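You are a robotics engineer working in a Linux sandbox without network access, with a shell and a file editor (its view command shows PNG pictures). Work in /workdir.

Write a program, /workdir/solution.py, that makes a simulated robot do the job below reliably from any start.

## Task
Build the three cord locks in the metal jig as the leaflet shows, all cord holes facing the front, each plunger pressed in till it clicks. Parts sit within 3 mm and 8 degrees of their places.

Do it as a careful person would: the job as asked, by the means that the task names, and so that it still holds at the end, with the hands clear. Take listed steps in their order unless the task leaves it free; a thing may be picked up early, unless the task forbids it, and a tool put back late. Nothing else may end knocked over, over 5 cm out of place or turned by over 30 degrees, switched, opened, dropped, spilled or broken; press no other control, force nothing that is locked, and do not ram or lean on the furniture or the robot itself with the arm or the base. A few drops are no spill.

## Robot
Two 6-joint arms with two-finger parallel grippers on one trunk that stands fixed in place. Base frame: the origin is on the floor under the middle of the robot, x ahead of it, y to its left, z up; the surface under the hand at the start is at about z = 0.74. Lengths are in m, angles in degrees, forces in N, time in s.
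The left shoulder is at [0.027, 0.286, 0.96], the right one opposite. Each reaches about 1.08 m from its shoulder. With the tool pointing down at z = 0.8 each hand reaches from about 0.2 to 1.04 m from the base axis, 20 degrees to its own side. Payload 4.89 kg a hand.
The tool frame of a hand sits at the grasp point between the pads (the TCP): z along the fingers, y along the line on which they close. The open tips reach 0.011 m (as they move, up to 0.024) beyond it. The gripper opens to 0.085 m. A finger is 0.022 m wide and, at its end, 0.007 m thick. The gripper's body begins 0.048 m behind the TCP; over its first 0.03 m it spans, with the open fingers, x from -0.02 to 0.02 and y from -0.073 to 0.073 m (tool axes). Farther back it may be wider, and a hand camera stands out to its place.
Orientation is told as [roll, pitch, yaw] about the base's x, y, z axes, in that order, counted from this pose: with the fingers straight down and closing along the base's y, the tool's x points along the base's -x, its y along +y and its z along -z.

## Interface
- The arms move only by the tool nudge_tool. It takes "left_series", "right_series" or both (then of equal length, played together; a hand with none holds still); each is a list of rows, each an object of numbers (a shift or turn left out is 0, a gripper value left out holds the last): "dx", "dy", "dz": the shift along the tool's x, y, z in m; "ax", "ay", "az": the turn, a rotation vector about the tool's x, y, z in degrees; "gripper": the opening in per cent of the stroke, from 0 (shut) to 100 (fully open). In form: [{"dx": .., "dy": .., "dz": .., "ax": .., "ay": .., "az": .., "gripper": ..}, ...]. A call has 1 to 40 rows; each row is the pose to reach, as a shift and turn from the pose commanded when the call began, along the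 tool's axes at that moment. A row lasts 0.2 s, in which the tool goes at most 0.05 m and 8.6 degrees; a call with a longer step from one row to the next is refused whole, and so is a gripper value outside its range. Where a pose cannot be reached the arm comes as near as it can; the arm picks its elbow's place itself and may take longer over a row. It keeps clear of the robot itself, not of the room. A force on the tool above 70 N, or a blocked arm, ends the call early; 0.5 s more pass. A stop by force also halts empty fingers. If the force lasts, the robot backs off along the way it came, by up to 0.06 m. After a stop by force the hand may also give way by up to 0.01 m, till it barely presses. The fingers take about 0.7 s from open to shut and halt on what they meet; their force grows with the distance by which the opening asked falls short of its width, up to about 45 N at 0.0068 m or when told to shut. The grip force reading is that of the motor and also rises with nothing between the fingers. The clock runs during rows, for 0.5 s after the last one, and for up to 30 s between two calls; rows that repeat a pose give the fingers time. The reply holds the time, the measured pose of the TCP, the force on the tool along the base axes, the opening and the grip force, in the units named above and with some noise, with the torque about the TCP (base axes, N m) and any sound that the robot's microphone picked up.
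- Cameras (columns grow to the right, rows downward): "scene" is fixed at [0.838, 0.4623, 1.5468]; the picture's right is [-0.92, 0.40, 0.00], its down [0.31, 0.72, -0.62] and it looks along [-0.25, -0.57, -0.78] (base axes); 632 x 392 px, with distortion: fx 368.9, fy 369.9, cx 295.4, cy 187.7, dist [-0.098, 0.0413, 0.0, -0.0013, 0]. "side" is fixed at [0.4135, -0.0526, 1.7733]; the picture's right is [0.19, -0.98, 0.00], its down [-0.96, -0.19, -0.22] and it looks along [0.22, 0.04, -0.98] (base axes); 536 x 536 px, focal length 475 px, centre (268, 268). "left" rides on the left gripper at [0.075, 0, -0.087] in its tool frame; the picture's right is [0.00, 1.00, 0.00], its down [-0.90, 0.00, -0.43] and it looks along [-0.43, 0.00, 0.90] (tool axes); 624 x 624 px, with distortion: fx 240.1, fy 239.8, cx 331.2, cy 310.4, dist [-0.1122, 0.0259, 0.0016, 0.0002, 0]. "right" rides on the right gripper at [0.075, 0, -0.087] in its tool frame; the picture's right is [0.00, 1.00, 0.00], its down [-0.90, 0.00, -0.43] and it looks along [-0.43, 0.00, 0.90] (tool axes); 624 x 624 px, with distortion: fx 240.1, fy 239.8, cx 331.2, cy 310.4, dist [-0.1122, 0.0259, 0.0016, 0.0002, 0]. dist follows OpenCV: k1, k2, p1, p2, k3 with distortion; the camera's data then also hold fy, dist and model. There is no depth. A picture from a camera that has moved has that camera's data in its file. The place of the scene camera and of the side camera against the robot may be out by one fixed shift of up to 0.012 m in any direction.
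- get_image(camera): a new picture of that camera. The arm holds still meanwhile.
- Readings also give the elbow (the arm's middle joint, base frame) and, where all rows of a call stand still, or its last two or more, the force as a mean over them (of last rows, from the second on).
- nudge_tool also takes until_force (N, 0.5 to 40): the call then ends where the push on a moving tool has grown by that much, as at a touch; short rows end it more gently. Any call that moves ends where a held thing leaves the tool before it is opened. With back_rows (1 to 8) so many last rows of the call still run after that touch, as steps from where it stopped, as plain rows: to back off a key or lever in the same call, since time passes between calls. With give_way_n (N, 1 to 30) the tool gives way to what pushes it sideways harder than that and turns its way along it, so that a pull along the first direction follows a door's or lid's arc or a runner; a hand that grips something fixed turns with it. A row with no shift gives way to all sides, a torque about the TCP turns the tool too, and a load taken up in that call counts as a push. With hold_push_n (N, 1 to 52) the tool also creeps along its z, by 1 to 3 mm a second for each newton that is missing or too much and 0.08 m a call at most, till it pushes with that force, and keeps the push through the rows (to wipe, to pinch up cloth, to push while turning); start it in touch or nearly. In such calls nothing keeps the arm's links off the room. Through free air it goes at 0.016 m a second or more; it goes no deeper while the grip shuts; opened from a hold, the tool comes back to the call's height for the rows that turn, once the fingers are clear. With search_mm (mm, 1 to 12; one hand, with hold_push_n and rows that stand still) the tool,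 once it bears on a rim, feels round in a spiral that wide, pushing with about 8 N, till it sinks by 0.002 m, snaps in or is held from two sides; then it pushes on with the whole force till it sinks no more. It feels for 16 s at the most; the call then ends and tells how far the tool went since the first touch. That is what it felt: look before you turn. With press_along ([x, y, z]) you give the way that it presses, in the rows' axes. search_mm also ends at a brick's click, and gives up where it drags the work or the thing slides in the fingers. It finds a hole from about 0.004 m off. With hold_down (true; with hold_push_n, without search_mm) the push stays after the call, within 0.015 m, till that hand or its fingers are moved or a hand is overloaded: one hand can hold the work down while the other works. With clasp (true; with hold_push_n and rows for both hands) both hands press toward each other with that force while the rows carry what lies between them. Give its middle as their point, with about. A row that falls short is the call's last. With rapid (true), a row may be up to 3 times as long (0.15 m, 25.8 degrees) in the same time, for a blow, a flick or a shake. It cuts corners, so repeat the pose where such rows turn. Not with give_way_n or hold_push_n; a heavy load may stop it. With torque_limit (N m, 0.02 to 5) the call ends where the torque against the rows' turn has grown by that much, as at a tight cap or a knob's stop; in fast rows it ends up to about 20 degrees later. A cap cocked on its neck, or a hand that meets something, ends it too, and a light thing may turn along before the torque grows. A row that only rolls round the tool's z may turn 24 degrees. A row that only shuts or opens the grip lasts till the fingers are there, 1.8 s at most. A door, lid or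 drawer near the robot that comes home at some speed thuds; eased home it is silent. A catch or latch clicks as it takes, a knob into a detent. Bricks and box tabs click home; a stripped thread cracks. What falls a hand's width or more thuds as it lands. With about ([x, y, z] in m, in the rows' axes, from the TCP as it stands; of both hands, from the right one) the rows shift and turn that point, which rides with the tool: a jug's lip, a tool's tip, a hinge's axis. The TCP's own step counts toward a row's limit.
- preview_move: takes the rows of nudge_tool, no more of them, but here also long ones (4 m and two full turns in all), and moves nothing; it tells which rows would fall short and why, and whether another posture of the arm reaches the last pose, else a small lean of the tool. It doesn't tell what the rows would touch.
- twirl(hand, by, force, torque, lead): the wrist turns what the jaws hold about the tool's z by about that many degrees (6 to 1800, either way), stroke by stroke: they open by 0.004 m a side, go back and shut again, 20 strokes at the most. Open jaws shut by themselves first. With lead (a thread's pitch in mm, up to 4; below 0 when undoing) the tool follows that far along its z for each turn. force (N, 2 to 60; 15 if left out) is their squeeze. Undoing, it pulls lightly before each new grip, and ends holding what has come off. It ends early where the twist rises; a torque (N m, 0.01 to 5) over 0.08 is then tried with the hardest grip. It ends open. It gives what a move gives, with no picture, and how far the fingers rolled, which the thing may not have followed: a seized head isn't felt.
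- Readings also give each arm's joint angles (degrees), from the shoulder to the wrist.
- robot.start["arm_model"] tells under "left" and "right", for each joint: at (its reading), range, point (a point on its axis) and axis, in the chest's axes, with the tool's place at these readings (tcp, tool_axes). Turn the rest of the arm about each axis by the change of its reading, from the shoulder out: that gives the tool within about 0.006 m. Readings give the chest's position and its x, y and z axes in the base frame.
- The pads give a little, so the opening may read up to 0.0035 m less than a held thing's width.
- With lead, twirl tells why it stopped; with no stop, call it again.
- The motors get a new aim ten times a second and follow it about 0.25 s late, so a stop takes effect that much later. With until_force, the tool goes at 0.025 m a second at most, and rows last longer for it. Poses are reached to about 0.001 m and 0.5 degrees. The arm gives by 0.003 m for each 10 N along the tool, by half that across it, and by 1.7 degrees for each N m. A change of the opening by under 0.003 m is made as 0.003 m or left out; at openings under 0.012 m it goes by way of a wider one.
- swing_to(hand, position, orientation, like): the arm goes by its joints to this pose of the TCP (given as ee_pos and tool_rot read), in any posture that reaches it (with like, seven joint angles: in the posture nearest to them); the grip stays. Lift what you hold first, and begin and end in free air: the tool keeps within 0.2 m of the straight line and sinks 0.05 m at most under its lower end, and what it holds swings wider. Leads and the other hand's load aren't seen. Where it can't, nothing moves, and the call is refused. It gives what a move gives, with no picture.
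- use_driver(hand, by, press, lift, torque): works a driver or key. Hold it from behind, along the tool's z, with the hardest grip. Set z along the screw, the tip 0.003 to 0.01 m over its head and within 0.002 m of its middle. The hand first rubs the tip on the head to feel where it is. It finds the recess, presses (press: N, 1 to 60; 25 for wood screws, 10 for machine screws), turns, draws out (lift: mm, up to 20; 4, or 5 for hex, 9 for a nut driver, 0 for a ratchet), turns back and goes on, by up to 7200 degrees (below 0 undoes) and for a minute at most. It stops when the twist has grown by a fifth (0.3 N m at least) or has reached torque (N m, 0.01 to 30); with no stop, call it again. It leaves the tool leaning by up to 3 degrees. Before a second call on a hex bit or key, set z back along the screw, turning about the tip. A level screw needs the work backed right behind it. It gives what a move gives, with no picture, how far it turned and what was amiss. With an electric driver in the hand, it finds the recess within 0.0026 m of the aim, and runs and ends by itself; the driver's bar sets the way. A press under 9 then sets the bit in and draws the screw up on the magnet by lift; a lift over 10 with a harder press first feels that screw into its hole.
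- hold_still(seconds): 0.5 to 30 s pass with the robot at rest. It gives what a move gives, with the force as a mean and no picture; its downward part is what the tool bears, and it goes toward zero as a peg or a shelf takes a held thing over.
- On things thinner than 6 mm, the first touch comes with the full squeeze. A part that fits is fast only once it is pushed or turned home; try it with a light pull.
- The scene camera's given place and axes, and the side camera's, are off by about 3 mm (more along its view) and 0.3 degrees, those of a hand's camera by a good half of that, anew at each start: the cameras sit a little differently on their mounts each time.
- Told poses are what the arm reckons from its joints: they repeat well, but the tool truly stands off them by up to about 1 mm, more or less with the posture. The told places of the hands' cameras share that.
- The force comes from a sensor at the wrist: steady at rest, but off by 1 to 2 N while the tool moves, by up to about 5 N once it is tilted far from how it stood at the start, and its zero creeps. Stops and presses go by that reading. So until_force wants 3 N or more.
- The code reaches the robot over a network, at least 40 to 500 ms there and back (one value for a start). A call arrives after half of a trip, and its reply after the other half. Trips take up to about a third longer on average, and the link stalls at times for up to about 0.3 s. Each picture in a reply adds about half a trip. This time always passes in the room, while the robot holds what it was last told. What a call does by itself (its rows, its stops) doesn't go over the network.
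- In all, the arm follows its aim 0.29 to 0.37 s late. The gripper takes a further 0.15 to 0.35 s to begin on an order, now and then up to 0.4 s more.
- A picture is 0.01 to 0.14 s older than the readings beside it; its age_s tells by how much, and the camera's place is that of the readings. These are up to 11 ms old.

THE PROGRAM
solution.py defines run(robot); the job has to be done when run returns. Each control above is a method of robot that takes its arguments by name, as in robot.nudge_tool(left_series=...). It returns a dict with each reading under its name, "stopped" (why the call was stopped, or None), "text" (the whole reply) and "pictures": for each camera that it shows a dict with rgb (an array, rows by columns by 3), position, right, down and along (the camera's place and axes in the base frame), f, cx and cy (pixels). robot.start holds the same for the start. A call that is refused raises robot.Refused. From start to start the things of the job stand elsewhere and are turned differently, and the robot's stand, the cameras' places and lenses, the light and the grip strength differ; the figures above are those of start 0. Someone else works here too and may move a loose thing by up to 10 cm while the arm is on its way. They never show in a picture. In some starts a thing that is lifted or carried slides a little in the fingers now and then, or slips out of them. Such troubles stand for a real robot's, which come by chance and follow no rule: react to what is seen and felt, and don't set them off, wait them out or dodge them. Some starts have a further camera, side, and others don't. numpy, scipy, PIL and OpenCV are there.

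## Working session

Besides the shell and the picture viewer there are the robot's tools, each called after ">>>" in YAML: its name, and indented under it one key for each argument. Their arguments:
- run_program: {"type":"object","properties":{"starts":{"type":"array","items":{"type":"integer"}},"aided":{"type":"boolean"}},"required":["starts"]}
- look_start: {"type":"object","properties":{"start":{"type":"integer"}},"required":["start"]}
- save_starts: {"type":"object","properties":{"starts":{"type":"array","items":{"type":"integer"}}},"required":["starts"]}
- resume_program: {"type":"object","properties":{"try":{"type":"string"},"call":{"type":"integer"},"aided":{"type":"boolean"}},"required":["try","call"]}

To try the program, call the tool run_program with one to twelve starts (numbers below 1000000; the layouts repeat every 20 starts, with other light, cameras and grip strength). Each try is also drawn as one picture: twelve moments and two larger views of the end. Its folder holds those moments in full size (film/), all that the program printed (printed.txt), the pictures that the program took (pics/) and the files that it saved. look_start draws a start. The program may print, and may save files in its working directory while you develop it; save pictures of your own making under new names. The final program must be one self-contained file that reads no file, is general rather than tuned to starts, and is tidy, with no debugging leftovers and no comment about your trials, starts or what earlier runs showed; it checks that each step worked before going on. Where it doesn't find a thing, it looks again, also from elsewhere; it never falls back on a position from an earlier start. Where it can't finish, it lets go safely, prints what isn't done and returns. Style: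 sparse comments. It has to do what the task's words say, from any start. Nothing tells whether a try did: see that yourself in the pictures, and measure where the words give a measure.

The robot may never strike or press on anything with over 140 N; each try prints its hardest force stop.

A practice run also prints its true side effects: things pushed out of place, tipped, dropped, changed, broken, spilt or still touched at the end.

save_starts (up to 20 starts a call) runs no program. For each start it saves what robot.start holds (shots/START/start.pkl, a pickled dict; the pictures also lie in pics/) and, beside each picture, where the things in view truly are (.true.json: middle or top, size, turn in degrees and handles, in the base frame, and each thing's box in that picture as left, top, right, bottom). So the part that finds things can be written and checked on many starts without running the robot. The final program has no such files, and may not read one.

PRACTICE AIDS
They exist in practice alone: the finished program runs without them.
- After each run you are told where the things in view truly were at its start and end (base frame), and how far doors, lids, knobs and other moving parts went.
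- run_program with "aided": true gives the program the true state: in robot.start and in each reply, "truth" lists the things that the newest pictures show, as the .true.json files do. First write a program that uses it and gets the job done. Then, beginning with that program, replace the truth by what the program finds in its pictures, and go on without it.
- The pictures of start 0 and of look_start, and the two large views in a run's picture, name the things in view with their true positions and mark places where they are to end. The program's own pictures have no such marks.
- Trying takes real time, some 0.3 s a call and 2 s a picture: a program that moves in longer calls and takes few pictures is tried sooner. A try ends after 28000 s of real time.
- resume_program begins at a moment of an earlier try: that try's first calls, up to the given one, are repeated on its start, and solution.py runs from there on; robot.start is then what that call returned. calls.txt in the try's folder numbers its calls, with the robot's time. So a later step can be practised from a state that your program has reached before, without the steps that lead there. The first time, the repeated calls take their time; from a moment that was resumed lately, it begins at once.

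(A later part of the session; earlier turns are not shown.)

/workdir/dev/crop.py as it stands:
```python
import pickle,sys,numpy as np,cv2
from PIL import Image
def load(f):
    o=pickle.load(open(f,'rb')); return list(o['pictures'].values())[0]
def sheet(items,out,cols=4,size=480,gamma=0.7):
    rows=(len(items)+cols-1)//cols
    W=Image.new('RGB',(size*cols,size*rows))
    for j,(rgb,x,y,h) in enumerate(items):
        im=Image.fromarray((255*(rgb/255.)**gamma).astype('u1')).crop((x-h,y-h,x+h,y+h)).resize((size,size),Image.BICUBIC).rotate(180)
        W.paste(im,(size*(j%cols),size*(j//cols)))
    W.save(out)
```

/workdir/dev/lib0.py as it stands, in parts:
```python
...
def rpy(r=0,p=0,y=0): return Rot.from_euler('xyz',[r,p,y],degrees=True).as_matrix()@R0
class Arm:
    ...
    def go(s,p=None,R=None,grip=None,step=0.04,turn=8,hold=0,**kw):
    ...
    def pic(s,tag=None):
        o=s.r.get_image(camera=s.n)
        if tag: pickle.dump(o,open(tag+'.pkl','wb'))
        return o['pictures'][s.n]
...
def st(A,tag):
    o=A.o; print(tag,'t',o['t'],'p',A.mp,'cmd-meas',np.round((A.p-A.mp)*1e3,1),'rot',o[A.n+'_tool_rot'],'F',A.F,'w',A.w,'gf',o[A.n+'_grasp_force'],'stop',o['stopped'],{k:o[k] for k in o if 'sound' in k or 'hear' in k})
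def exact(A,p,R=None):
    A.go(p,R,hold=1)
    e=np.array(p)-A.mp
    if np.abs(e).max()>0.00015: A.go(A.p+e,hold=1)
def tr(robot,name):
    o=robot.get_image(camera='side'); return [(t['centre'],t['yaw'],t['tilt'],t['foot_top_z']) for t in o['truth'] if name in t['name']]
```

View /workdir/v/a.png

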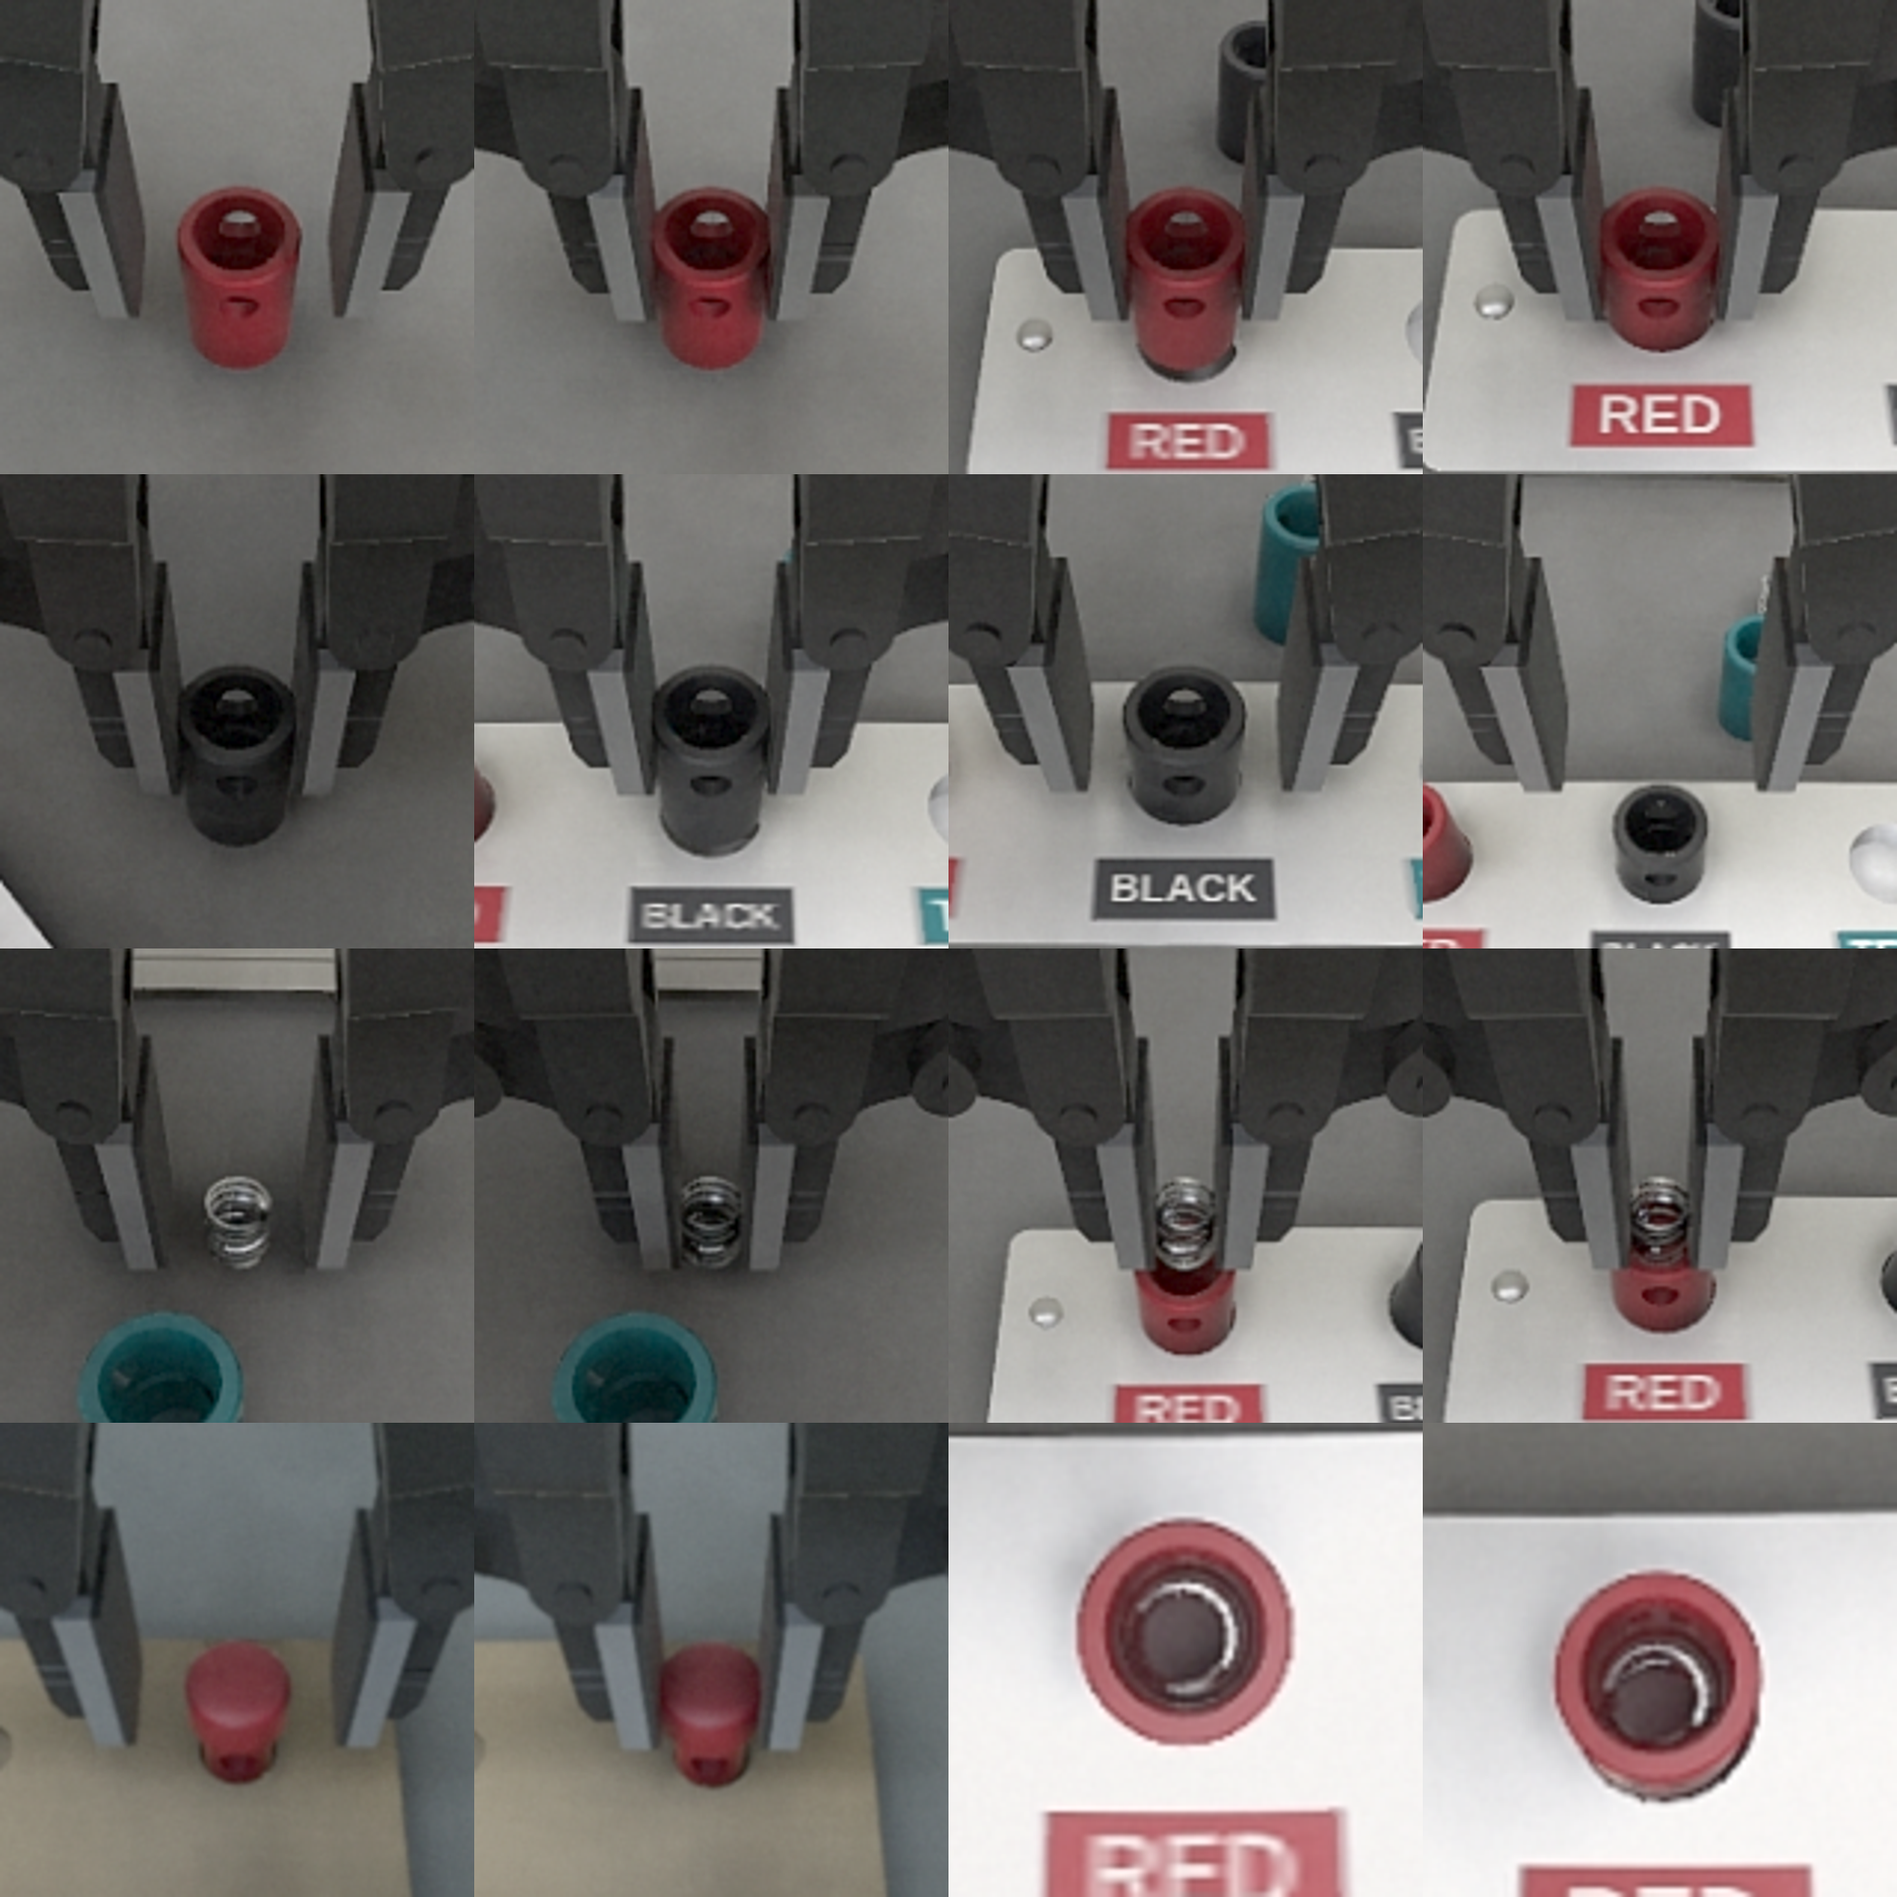

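View /workdir/v/b.png

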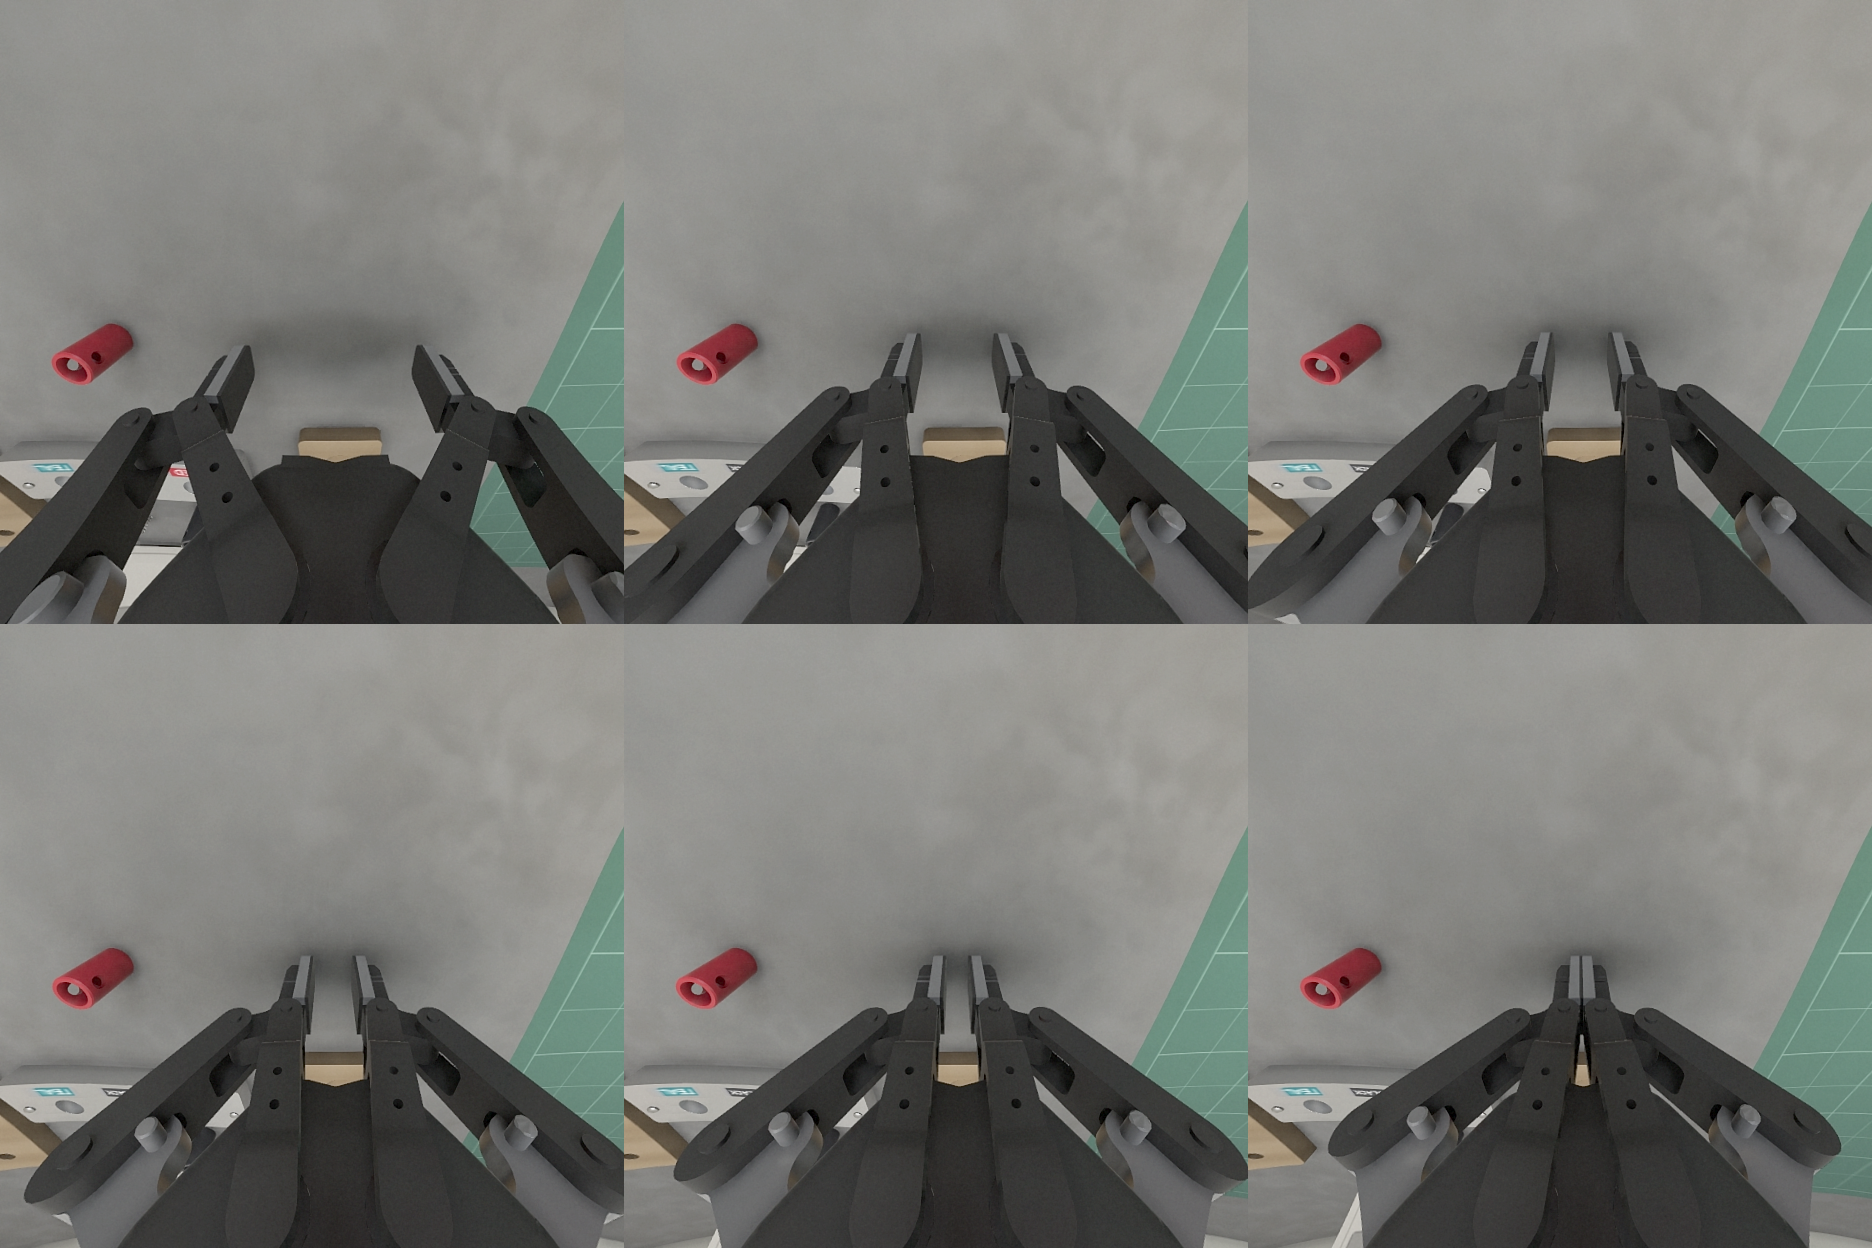

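```bash
cd /workdir; sed -n 98,125p runs/005_start1/calls.txt; (cat dev/lib0.py; cat <<'E'
def run(robot):
    L=Arm(robot,'left'); A=Arm(robot,'right'); J=np.array([0.6462,-0.0302,0.756]); dy=0.06
    L.go([0.5,0.45,1.0])
    c=np.array([0.734,-0.26,0.763]); yaw=-5
    A.go([0.62,-0.1,0.85],rpy())
    for i in range(6):
        A.go(hold=2*(i%2)); st(A,'same')
    for i in range(8):
        A.go(A.p+[0.0003,0,0]); st(A,'small')
    for i in range(6):
        A.go(A.p+[0.0,0,0.02*(-1)**i],step=0.004,hold=0); st(A,'slow')
    for i in range(6):
        A.go(A.p+[0.0,0,0.02*(-1)**i],hold=3); st(A,'fast')
    A.go([c[0],c[1],0.85],rpy(0,0,yaw),grip=42); exact(A,[c[0],c[1],0.795]); st(A,'at')
    A.go(grip=0,hold=4); st(A,'grip')
    A.go([c[0],c[1],0.82]);  A.go([J[0],J[1]+dy,0.83],rpy(),step=0.02); exact(A,[J[0],J[1]+dy,0.83]); st(A,'hover'); A.pic('phover')
    if A.w<0.01: return
    o=A.go(A.p-[0,0,0.035],step=0.002,until_force=4); st(A,'down'); A.pic('pdown')
    print(tr(robot,'red cord lock'))
    for i in range(22):
        o=A.go(A.p-[0,0,0.001]); st(A,'push')
        if 'click' in o['text']: print(o['text'],o.keys())
        if A.F[2]>35: break
    A.pic('ppush'); print(tr(robot,'cord lock'))
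    A.go(A.mp); st(A,'ease')
    A.go(grip=42,hold=4); st(A,'open'); A.pic('popen'); A.go([*A.p[:2],0.83],grip=100); A.go([J[0]-0.04,J[1]+dy,0.81]); A.pic('pend')
    print(tr(robot,'cord lock'))
E
) > solution.py
```

```text
98 127.4 s get_image
99 128.6 s nudge_tool
100 128.8 s get_image
101 129.1 s get_image
102 132.6 s nudge_tool
103 136.7 s nudge_tool
104 138.8 s nudge_tool
105 138.9 s get_image
106 141.9 s nudge_tool
107 142.1 s get_image
108 145.0 s nudge_tool
109 145.2 s get_image
110 148.2 s nudge_tool
111 148.4 s get_image
112 149.7 s nudge_tool
113 152.3 s nudge_tool
114 153.7 s nudge_tool
115 155.0 s nudge_tool
116 155.2 s get_image
117 157.7 s nudge_tool
118 157.9 s get_image
119 159.3 s nudge_tool
120 161.6 s nudge_tool
121 163.0 s nudge_tool
122 164.3 s nudge_tool
123 164.4 s get_image
124 168.7 s nudge_tool
125 168.8 s get_image
```

>>> resume_program:
  try: "runs/005_start1"
  call: 101
  aided: true

```text
start 1: the program ran to its end; ended at 221 s after 71 calls; force stops 0; side effects: none; picture: runs/006_start1/film.png
truly, at the start (base frame, m): red cord lock barrel middle [0.5, 0.011, 0.756], turned 16.0 degrees; cord lock spring middle [0.499, -0.32, 0.747], turned 135.0 degrees; black cord lock barrel middle [0.72, 0.012, 0.756], turned 139.0 degrees; cord lock spring middle [0.747, -0.068, 0.747], turned -101.0 degrees; teal cord lock barrel middle [0.704, -0.058, 0.756], turned -31.0 degrees; cord lock spring middle [0.554, -0.301, 0.747], turned -14.0 degrees; red cord lock plunger middle [0.734, -0.26, 0.763], turned -95.0 degrees; black cord lock plunger middle [0.614, -0.249, 0.763], turned -95.0 degrees; teal cord lock plunger middle [0.674, -0.254, 0.763], turned -95.0 degrees; brass bag foot middle [0.61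, -0.39, 0.754], turned -90.0 degrees; brass bag foot middle [0.68, -0.39, 0.754], turned -90.0 degrees; brass bag foot middle [0.61, -0.45, 0.754], turned -90.0 degrees; spring block middle [0.677, -0.226, 0.746], turned -95.0 degrees; barrel block middle [0.67, 0.155, 0.746], turned -90.0 degrees; brass bag foot middle [0.68, -0.45, 0.754], turned -90.0 degrees; leaflet middle [0.918, 0.079, 0.873], turned -92.0 degrees
truly, at the end (base frame, m): red cord lock barrel middle [0.646, 0.03, 0.761], turned 86.0 degrees; cord lock spring middle [0.499, -0.32, 0.747], turned 135.0 degrees; black cord lock barrel middle [0.646, -0.03, 0.761], turned 90.0 degrees; cord lock spring middle [0.645, 0.031, 0.756], turned -127.0 degrees; teal cord lock barrel middle [0.704, -0.058, 0.756], turned -31.0 degrees; cord lock spring middle [0.554, -0.301, 0.747], turned -14.0 degrees; red cord lock plunger middle [0.646, 0.03, 0.778], turned -122.0 degrees; black cord lock plunger middle [0.614, -0.249, 0.763], turned -95.0 degrees; teal cord lock plunger middle [0.674, -0.254, 0.763], turned -95.0 degrees; barrel block middle [0.67, 0.155, 0.746], turned -90.0 degrees; spring block middle [0.677, -0.226, 0.746], turned -95.0 degrees; leaflet middle [0.918, 0.079, 0.873], turned -92.0 degrees; brass bag foot middle [0.61, -0.39, 0.754], turned -90.0 degrees; brass bag foot middle [0.68, -0.39, 0.754], turned -90.0 degrees
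t [0.1, -0.3, -0.1] F [-2.1 -1.8 23.9] w 0.0195 gf 41.2 stop None {}
push t 205.5 p [0.6482 0.0307 0.8091] cmd-meas [ -1.3  -0.6 -12.1] rot [0.2, -0.5, -0.1] F [-1.4 -1.7 26.8] w 0.0195 gf 41.0 stop None {}
push t 206.5 p [0.6481 0.0306 0.809 ] cmd-meas [ -1.2  -0.5 -13. ] rot [0.2, -0.6, -0.1] F [-2.4 -1.6 30.1] w 0.0195 gf 40.5 stop None {}
push t 207.5 p [0.6481 0.0307 0.809 ] cmd-meas [ -1.2  -0.6 -14. ] rot [0.2, -0.6, -0.1] F [-1.5 -1.7 30.5] w 0.0195 gf 40.6 stop None {}
push t 208.6 p [0.6482 0.0307 0.8089] cmd-meas [ -1.3  -0.6 -14.9] rot [0.2, -0.6, -0.1] F [-0.9 -2.  29.7] w 0.0195 gf 41.1 stop None {}
push t 209.6 p [0.6484 0.0307 0.8081] cmd-meas [ -1.5  -0.6 -15.1] rot [0.2, -0.6, -0.1] F [-2.  -2.  33.2] w 0.0191 gf 40.7 stop None {}
push t 210.6 p [0.6483 0.0307 0.806 ] cmd-meas [ -1.4  -0.6 -14. ] rot [0.2, -0.5, -0.1] F [-0.9 -1.7 29.4] w 0.0191 gf 40.6 stop None {}
push t 211.6 p [0.6485 0.0308 0.8049] cmd-meas [ -1.6  -0.7 -13.9] rot [0.3, -0.6, -0.1] F [-0.5 -0.6 28. ] w 0.0191 gf 40.3 stop None {}
push t 212.6 p [0.6484 0.0305 0.8038] cmd-meas [ -1.5  -0.4 -13.8] rot [0.2, -0.5, -0.1] F [-0.9 -1.6 30.3] w 0.0191 gf 40.6 stop None {}
push t 213.7 p [0.6483 0.0303 0.8026] cmd-meas [ -1.4  -0.2 -13.6] rot [0.2, -0.6, -0.1] F [-0.2 -1.5 29.6] w 0.0191 gf 40.9 stop None {}
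[([0.647, 0.031, 0.761], 86.0, 1, [0.744, 0.778]), ([0.499, -0.32, 0.747], 135.0, 0, [0.74, 0.754]), ([0.646, -0.03, 0.761], 90.0, 0, [0.745, 0.778]), ([0.647, 0.031, 0.755], -127.0, 1, [0.748, 0.763]), ([0.704, -0.058, 0.756], -31.0, 0, [0.74, 0.773]), ([0.554, -0.301, 0.747], -14.0, 0, [0.74, 0.754]), ([0.647, 0.031, 0.778], -122.0, 1, [0.763, 0.793]), ([0.614, -0.249, 0.763], -95.0, 0, [0.748, 0.778]), ([0.674, -0.254, 0.763], -95.0, 0, [0.748, 0.778])]
ease t 215.3 p [0.6478 0.0301 0.8028] cmd-meas [ 0.5  0.2 -0.2] rot [0.1, -0.1, -0.1] F [ 1.4 -0.2  3.4] w 0.0191 gf 40.4 stop None {}
open t 217.6 p [0.6478 0.03   0.8028] cmd-meas [ 0.5  0.3 -0.2] rot [0.1, -0.1, -0.1] F [ 0.8 -1.   1.2] w 0.0356 gf 0.1 stop None {}
[([0.646, 0.03, 0.761], 86.0, 0, [0.745, 0.778]), ([0.499, -0.32, 0.747], 135.0, 0, [0.74, 0.754]), ([0.646, -0.03, 0.761], 90.0, 0, [0.745, 0.778]), ([0.645, 0.031, 0.756], -127.0, 0, [0.749, 0.763]), ([0.704, -0.058, 0.756], -31.0, 0, [0.74, 0.773]), ([0.554, -0.301, 0.747], -14.0, 0, [0.74, 0.754]), ([0.646, 0.03, 0.778], -122.0, 0, [0.763, 0.793]), ([0.614, -0.249, 0.763], -95.0, 0, [0.748, 0.778]), ([0.674, -0.254, 0.763], -95.0, 0, [0.748, 0.778])]
```

```bash
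cd /workdir; cut -c1-220 runs/006_start1/printed.txt | head -70; python3 -c "
import sys; sys.path.insert(0,'dev')
from crop import *
g=lambda n: load(f'runs/006_start1/{n}.pkl')['rgb']
sheet([(g(n),333,350,60) for n in 'phover pdown ppush popen'.split()]+[(g('pend'),333,400,60)],'v/a.png',cols=3,size=600)
"
```

```text
same t 136.6 p [ 0.6201 -0.0999  0.8501] cmd-meas [-0.1 -0.1 -0.1] rot [0.0, -0.1, 0.0] F [ 0.3 -0.2  1. ] w 0.0851 gf 0.0 stop None {}
same t 138.0 p [ 0.6201 -0.0999  0.85  ] cmd-meas [-0.1 -0.1  0. ] rot [0.0, -0.1, 0.0] F [ 0.1 -0.1  1. ] w 0.0851 gf 0.1 stop None {}
same t 139.0 p [ 0.6201 -0.0999  0.8501] cmd-meas [-0.1 -0.1 -0.1] rot [0.0, -0.1, 0.0] F [ 0.4 -0.1  1.1] w 0.0851 gf 0.0 stop None {}
same t 140.4 p [ 0.6201 -0.0999  0.85  ] cmd-meas [-0.1 -0.1  0. ] rot [0.0, -0.1, 0.0] F [ 0.3 -0.2  0.9] w 0.0851 gf 0.1 stop None {}
same t 141.5 p [ 0.6201 -0.0999  0.85  ] cmd-meas [-0.1 -0.1  0. ] rot [0.0, -0.1, 0.0] F [ 0.3 -0.3  1. ] w 0.0851 gf 0.0 stop None {}
same t 142.9 p [ 0.6201 -0.0999  0.85  ] cmd-meas [-0.1 -0.1  0. ] rot [0.0, -0.1, 0.0] F [ 0.3 -0.3  1. ] w 0.0851 gf 0.0 stop None {}
small t 143.9 p [ 0.6201 -0.0999  0.8501] cmd-meas [ 0.2 -0.1 -0.1] rot [0.0, -0.1, 0.0] F [ 0.4 -0.1  1.2] w 0.0851 gf 0.0 stop None {}
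small t 144.9 p [ 0.621  -0.0994  0.8499] cmd-meas [-0.4 -0.6  0.1] rot [-0.1, -0.1, 0.0] F [ 0.1 -0.6  1.1] w 0.0851 gf 0.0 stop None {}
small t 145.9 p [ 0.621  -0.0995  0.85  ] cmd-meas [-0.1 -0.5  0. ] rot [0.0, -0.1, 0.0] F [ 0.2 -0.4  1. ] w 0.0851 gf 0.2 stop None {}
small t 146.9 p [ 0.621  -0.0995  0.8499] cmd-meas [ 0.2 -0.5  0.1] rot [0.0, -0.1, 0.0] F [ 0.  -0.6  0.9] w 0.0851 gf 0.1 stop None {}
small t 147.9 p [ 0.6215 -0.1004  0.8499] cmd-meas [-0.   0.4  0.1] rot [0.0, -0.1, 0.0] F [ 0.2 -0.2  1. ] w 0.0851 gf 0.1 stop None {}
small t 148.9 p [ 0.6223 -0.0997  0.8502] cmd-meas [-0.5 -0.3 -0.2] rot [-0.1, -0.1, 0.0] F [ 1.1 -0.5  0.8] w 0.0851 gf 0.1 stop None {}
small t 150.0 p [ 0.6223 -0.0997  0.8502] cmd-meas [-0.2 -0.3 -0.2] rot [0.0, -0.1, 0.0] F [ 1.  -0.7  0.8] w 0.0851 gf 0.1 stop None {}
small t 151.0 p [ 0.6223 -0.0997  0.8502] cmd-meas [ 0.1 -0.3 -0.2] rot [0.0, -0.1, 0.0] F [ 1.1 -0.6  0.9] w 0.0851 gf 0.1 stop None {}
slow t 153.0 p [ 0.6227 -0.0991  0.8699] cmd-meas [-0.3 -0.9  0.1] rot [-0.1, -0.1, 0.0] F [-0.1 -0.2  1. ] w 0.0851 gf 0.0 stop None {}
slow t 155.1 p [ 0.6227 -0.0995  0.8502] cmd-meas [-0.3 -0.5 -0.2] rot [0.0, -0.1, 0.0] F [ 0.  -1.   1.3] w 0.0851 gf 0.1 stop None {}
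slow t 157.1 p [ 0.6225 -0.0996  0.8697] cmd-meas [-0.1 -0.4  0.3] rot [0.0, -0.1, 0.0] F [ 0.2 -0.7  0.8] w 0.0851 gf 0.0 stop None {}
slow t 159.1 p [ 0.6228 -0.0996  0.8503] cmd-meas [-0.4 -0.4 -0.3] rot [0.0, -0.1, 0.0] F [ 0.2 -0.8  1.6] w 0.0851 gf 0.0 stop None {}
slow t 161.1 p [ 0.6224 -0.0994  0.8698] cmd-meas [-0.  -0.6  0.2] rot [0.0, -0.1, 0.0] F [ 0.4 -0.6  0.5] w 0.0851 gf 0.0 stop None {}
slow t 163.1 p [ 0.6227 -0.0994  0.8502] cmd-meas [-0.3 -0.6 -0.2] rot [0.0, -0.1, 0.0] F [ 0.7 -0.2  1.3] w 0.0851 gf 0.0 stop None {}
fast t 164.8 p [ 0.6223 -0.0995  0.8698] cmd-meas [ 0.1 -0.5  0.2] rot [0.0, -0.1, 0.0] F [ 0.1 -0.6  0.7] w 0.0851 gf 0.0 stop None {}
fast t 166.4 p [ 0.6225 -0.0995  0.8504] cmd-meas [-0.1 -0.5 -0.4] rot [0.0, -0.1, 0.0] F [ 0.5 -0.2  1.1] w 0.0851 gf 0.1 stop None {}
fast t 168.0 p [ 0.6225 -0.0996  0.8698] cmd-meas [-0.1 -0.4  0.2] rot [0.0, -0.1, 0.0] F [ 0.7 -0.7  0.7] w 0.0851 gf 0.1 stop None {}
fast t 169.6 p [ 0.6225 -0.0996  0.8504] cmd-meas [-0.1 -0.4 -0.4] rot [0.0, -0.1, 0.0] F [ 0.6 -0.4  1. ] w 0.0851 gf 0.0 stop None {}
fast t 171.2 p [ 0.6221 -0.0996  0.8697] cmd-meas [ 0.3 -0.4  0.3] rot [0.0, -0.1, 0.0] F [ 0.3 -0.2  1.2] w 0.0851 gf 0.0 stop None {}
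fast t 172.9 p [ 0.6224 -0.0995  0.8504] cmd-meas [-0.  -0.5 -0.4] rot [0.0, -0.1, 0.0] F [ 0.4 -1.   1.7] w 0.0851 gf 0.1 stop None {}
at t 177.4 p [ 0.734  -0.26    0.7949] cmd-meas [0.1 0.  0.3] rot [-0.1, -0.1, -5.1] F [ 0.3 -1.1  1.2] w 0.0363 gf 0.0 stop None {}
grip t 179.8 p [ 0.734 -0.26   0.795] cmd-meas [0.1 0.  0.2] rot [-0.1, -0.1, -5.1] F [ 0.4 -0.8  1.3] w 0.0195 gf 40.9 stop None {}
hover t 187.2 p [0.646  0.0299 0.8303] cmd-meas [ 0.4 -0.2 -0.6] rot [0.0, 0.0, -0.1] F [ 0.7 -1.1  0.6] w 0.0195 gf 41.2 stop None {}
stopped stopped in row 12 (right hand): the force on the tool changed by as much as was asked; the commanded pose now lies on the row's line, as far along as the tool got
down t 190.7 p [0.6469 0.0301 0.811 ] cmd-meas [0. 0. 0.] rot [0.0, 0.0, -0.1] F [ 0.4 -0.9  2.3] w 0.0195 gf 40.9 stop stopped in row 12 (right hand): the force on the tool changed by as much as was asked; the commanded
[([0.647, 0.03, 0.761], 89.0, 0, [0.745, 0.778]), ([0.647, 0.031, 0.78], -118.0, 0, [0.765, 0.795])]
push t 192.3 p [0.647  0.0302 0.8109] cmd-meas [-0.1 -0.1 -0.9] rot [0.0, 0.0, -0.1] F [ 0.5 -0.9  3.8] w 0.0195 gf 40.9 stop None {}
push t 193.3 p [0.647  0.0302 0.8108] cmd-meas [-0.1 -0.1 -1.8] rot [0.0, 0.0, -0.1] F [ 0.3 -1.   5.9] w 0.0195 gf 41.0 stop None {}
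push t 194.3 p [0.6472 0.0304 0.8107] cmd-meas [-0.3 -0.3 -2.7] rot [0.0, -0.1, -0.1] F [-0.3 -1.4  7.8] w 0.0195 gf 40.8 stop None {}
push t 195.3 p [0.6471 0.0303 0.8106] cmd-meas [-0.2 -0.2 -3.6] rot [0.1, -0.2, -0.1] F [ 0.4 -0.8  9.8] w 0.0195 gf 40.5 stop None {}
push t 196.3 p [0.6474 0.0306 0.8104] cmd-meas [-0.5 -0.5 -4.4] rot [0.0, -0.1, -0.1] F [-0.5 -1.3 11.8] w 0.0195 gf 41.5 stop None {}
push t 197.4 p [0.6474 0.0306 0.8103] cmd-meas [-0.5 -0.5 -5.3] rot [0.1, -0.2, -0.1] F [ 0.1 -1.  13.6] w 0.0195 gf 40.8 stop None {}
push t 198.4 p [0.6476 0.0307 0.8102] cmd-meas [-0.7 -0.6 -6.2] rot [0.1, -0.3, -0.1] F [-0.9 -1.  16. ] w 0.0195 gf 40.7 stop None {}
push t 199.4 p [0.6476 0.0307 0.8102] cmd-meas [-0.7 -0.6 -7.2] rot [0.1, -0.3, -0.1] F [ 0.2 -1.1 15.3] w 0.0195 gf 40.9 stop None {}
push t 200.4 p [0.6477 0.0304 0.8094] cmd-meas [-0.8 -0.3 -7.4] rot [0.0, -0.2, -0.1] F [-1.  -1.8 17. ] w 0.0195 gf 40.9 stop None {'heard': 'snap'}
push t 201.4 p [0.6477 0.0303 0.8093] cmd-meas [-0.8 -0.2 -8.3] rot [0.1, -0.2, -0.1] F [-1.  -1.4 18.3] w 0.0195 gf 40.9 stop None {}
push t 202.5 p [0.6478 0.0303 0.8093] cmd-meas [-0.9 -0.2 -9.3] rot [0.1, -0.3, -0.1] F [-1.5 -1.4 20.5] w 0.0195 gf 40.5 stop None {}
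push t 203.5 p [0.6479 0.0303 0.8093] cmd-meas [ -1.   -0.2 -10.3] rot [0.0, -0.3, -0.1] F [-1.1 -1.8 21.8] w 0.0195 gf 40.8 stop None {}
push t 204.5 p [0.6481 0.0305 0.8092] cmd-meas [ -1.2  -0.4 -11.2] rot [0.1, -0.3, -0.1] F [-2.1 -1.8 23.9] w 0.0195 gf 41.2 stop None {}
push t 205.5 p [0.6482 0.0307 0.8091] cmd-meas [ -1.3  -0.6 -12.1] rot [0.2, -0.5, -0.1] F [-1.4 -1.7 26.8] w 0.0195 gf 41.0 stop None {}
push t 206.5 p [0.6481 0.0306 0.809 ] cmd-meas [ -1.2  -0.5 -13. ] rot [0.2, -0.6, -0.1] F [-2.4 -1.6 30.1] w 0.0195 gf 40.5 stop None {}
push t 207.5 p [0.6481 0.0307 0.809 ] cmd-meas [ -1.2  -0.6 -14. ] rot [0.2, -0.6, -0.1] F [-1.5 -1.7 30.5] w 0.0195 gf 40.6 stop None {}
push t 208.6 p [0.6482 0.0307 0.8089] cmd-meas [ -1.3  -0.6 -14.9] rot [0.2, -0.6, -0.1] F [-0.9 -2.  29.7] w 0.0195 gf 41.1 stop None {}
push t 209.6 p [0.6484 0.0307 0.8081] cmd-meas [ -1.5  -0.6 -15.1] rot [0.2, -0.6, -0.1] F [-2.  -2.  33.2] w 0.0191 gf 40.7 stop None {}
push t 210.6 p [0.6483 0.0307 0.806 ] cmd-meas [ -1.4  -0.6 -14. ] rot [0.2, -0.5, -0.1] F [-0.9 -1.7 29.4] w 0.0191 gf 40.6 stop None {}
push t 211.6 p [0.6485 0.0308 0.8049] cmd-meas [ -1.6  -0.7 -13.9] rot [0.3, -0.6, -0.1] F [-0.5 -0.6 28. ] w 0.0191 gf 40.3 stop None {}
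push t 212.6 p [0.6484 0.0305 0.8038] cmd-meas [ -1.5  -0.4 -13.8] rot [0.2, -0.5, -0.1] F [-0.9 -1.6 30.3] w 0.0191 gf 40.6 stop None {}
push t 213.7 p [0.6483 0.0303 0.8026] cmd-meas [ -1.4  -0.2 -13.6] rot [0.2, -0.6, -0.1] F [-0.2 -1.5 29.6] w 0.0191 gf 40.9 stop None {}
[([0.647, 0.031, 0.761], 86.0, 1, [0.744, 0.778]), ([0.499, -0.32, 0.747], 135.0, 0, [0.74, 0.754]), ([0.646, -0.03, 0.761], 90.0, 0, [0.745, 0.778]), ([0.647, 0.031, 0.755], -127.0, 1, [0.748, 0.763]), ([0.704, -0.058, 
ease t 215.3 p [0.6478 0.0301 0.8028] cmd-meas [ 0.5  0.2 -0.2] rot [0.1, -0.1, -0.1] F [ 1.4 -0.2  3.4] w 0.0191 gf 40.4 stop None {}
open t 217.6 p [0.6478 0.03   0.8028] cmd-meas [ 0.5  0.3 -0.2] rot [0.1, -0.1, -0.1] F [ 0.8 -1.   1.2] w 0.0356 gf 0.1 stop None {}
[([0.646, 0.03, 0.761], 86.0, 0, [0.745, 0.778]), ([0.499, -0.32, 0.747], 135.0, 0, [0.74, 0.754]), ([0.646, -0.03, 0.761], 90.0, 0, [0.745, 0.778]), ([0.645, 0.031, 0.756], -127.0, 0, [0.749, 0.763]), ([0.704, -0.058, 0
```

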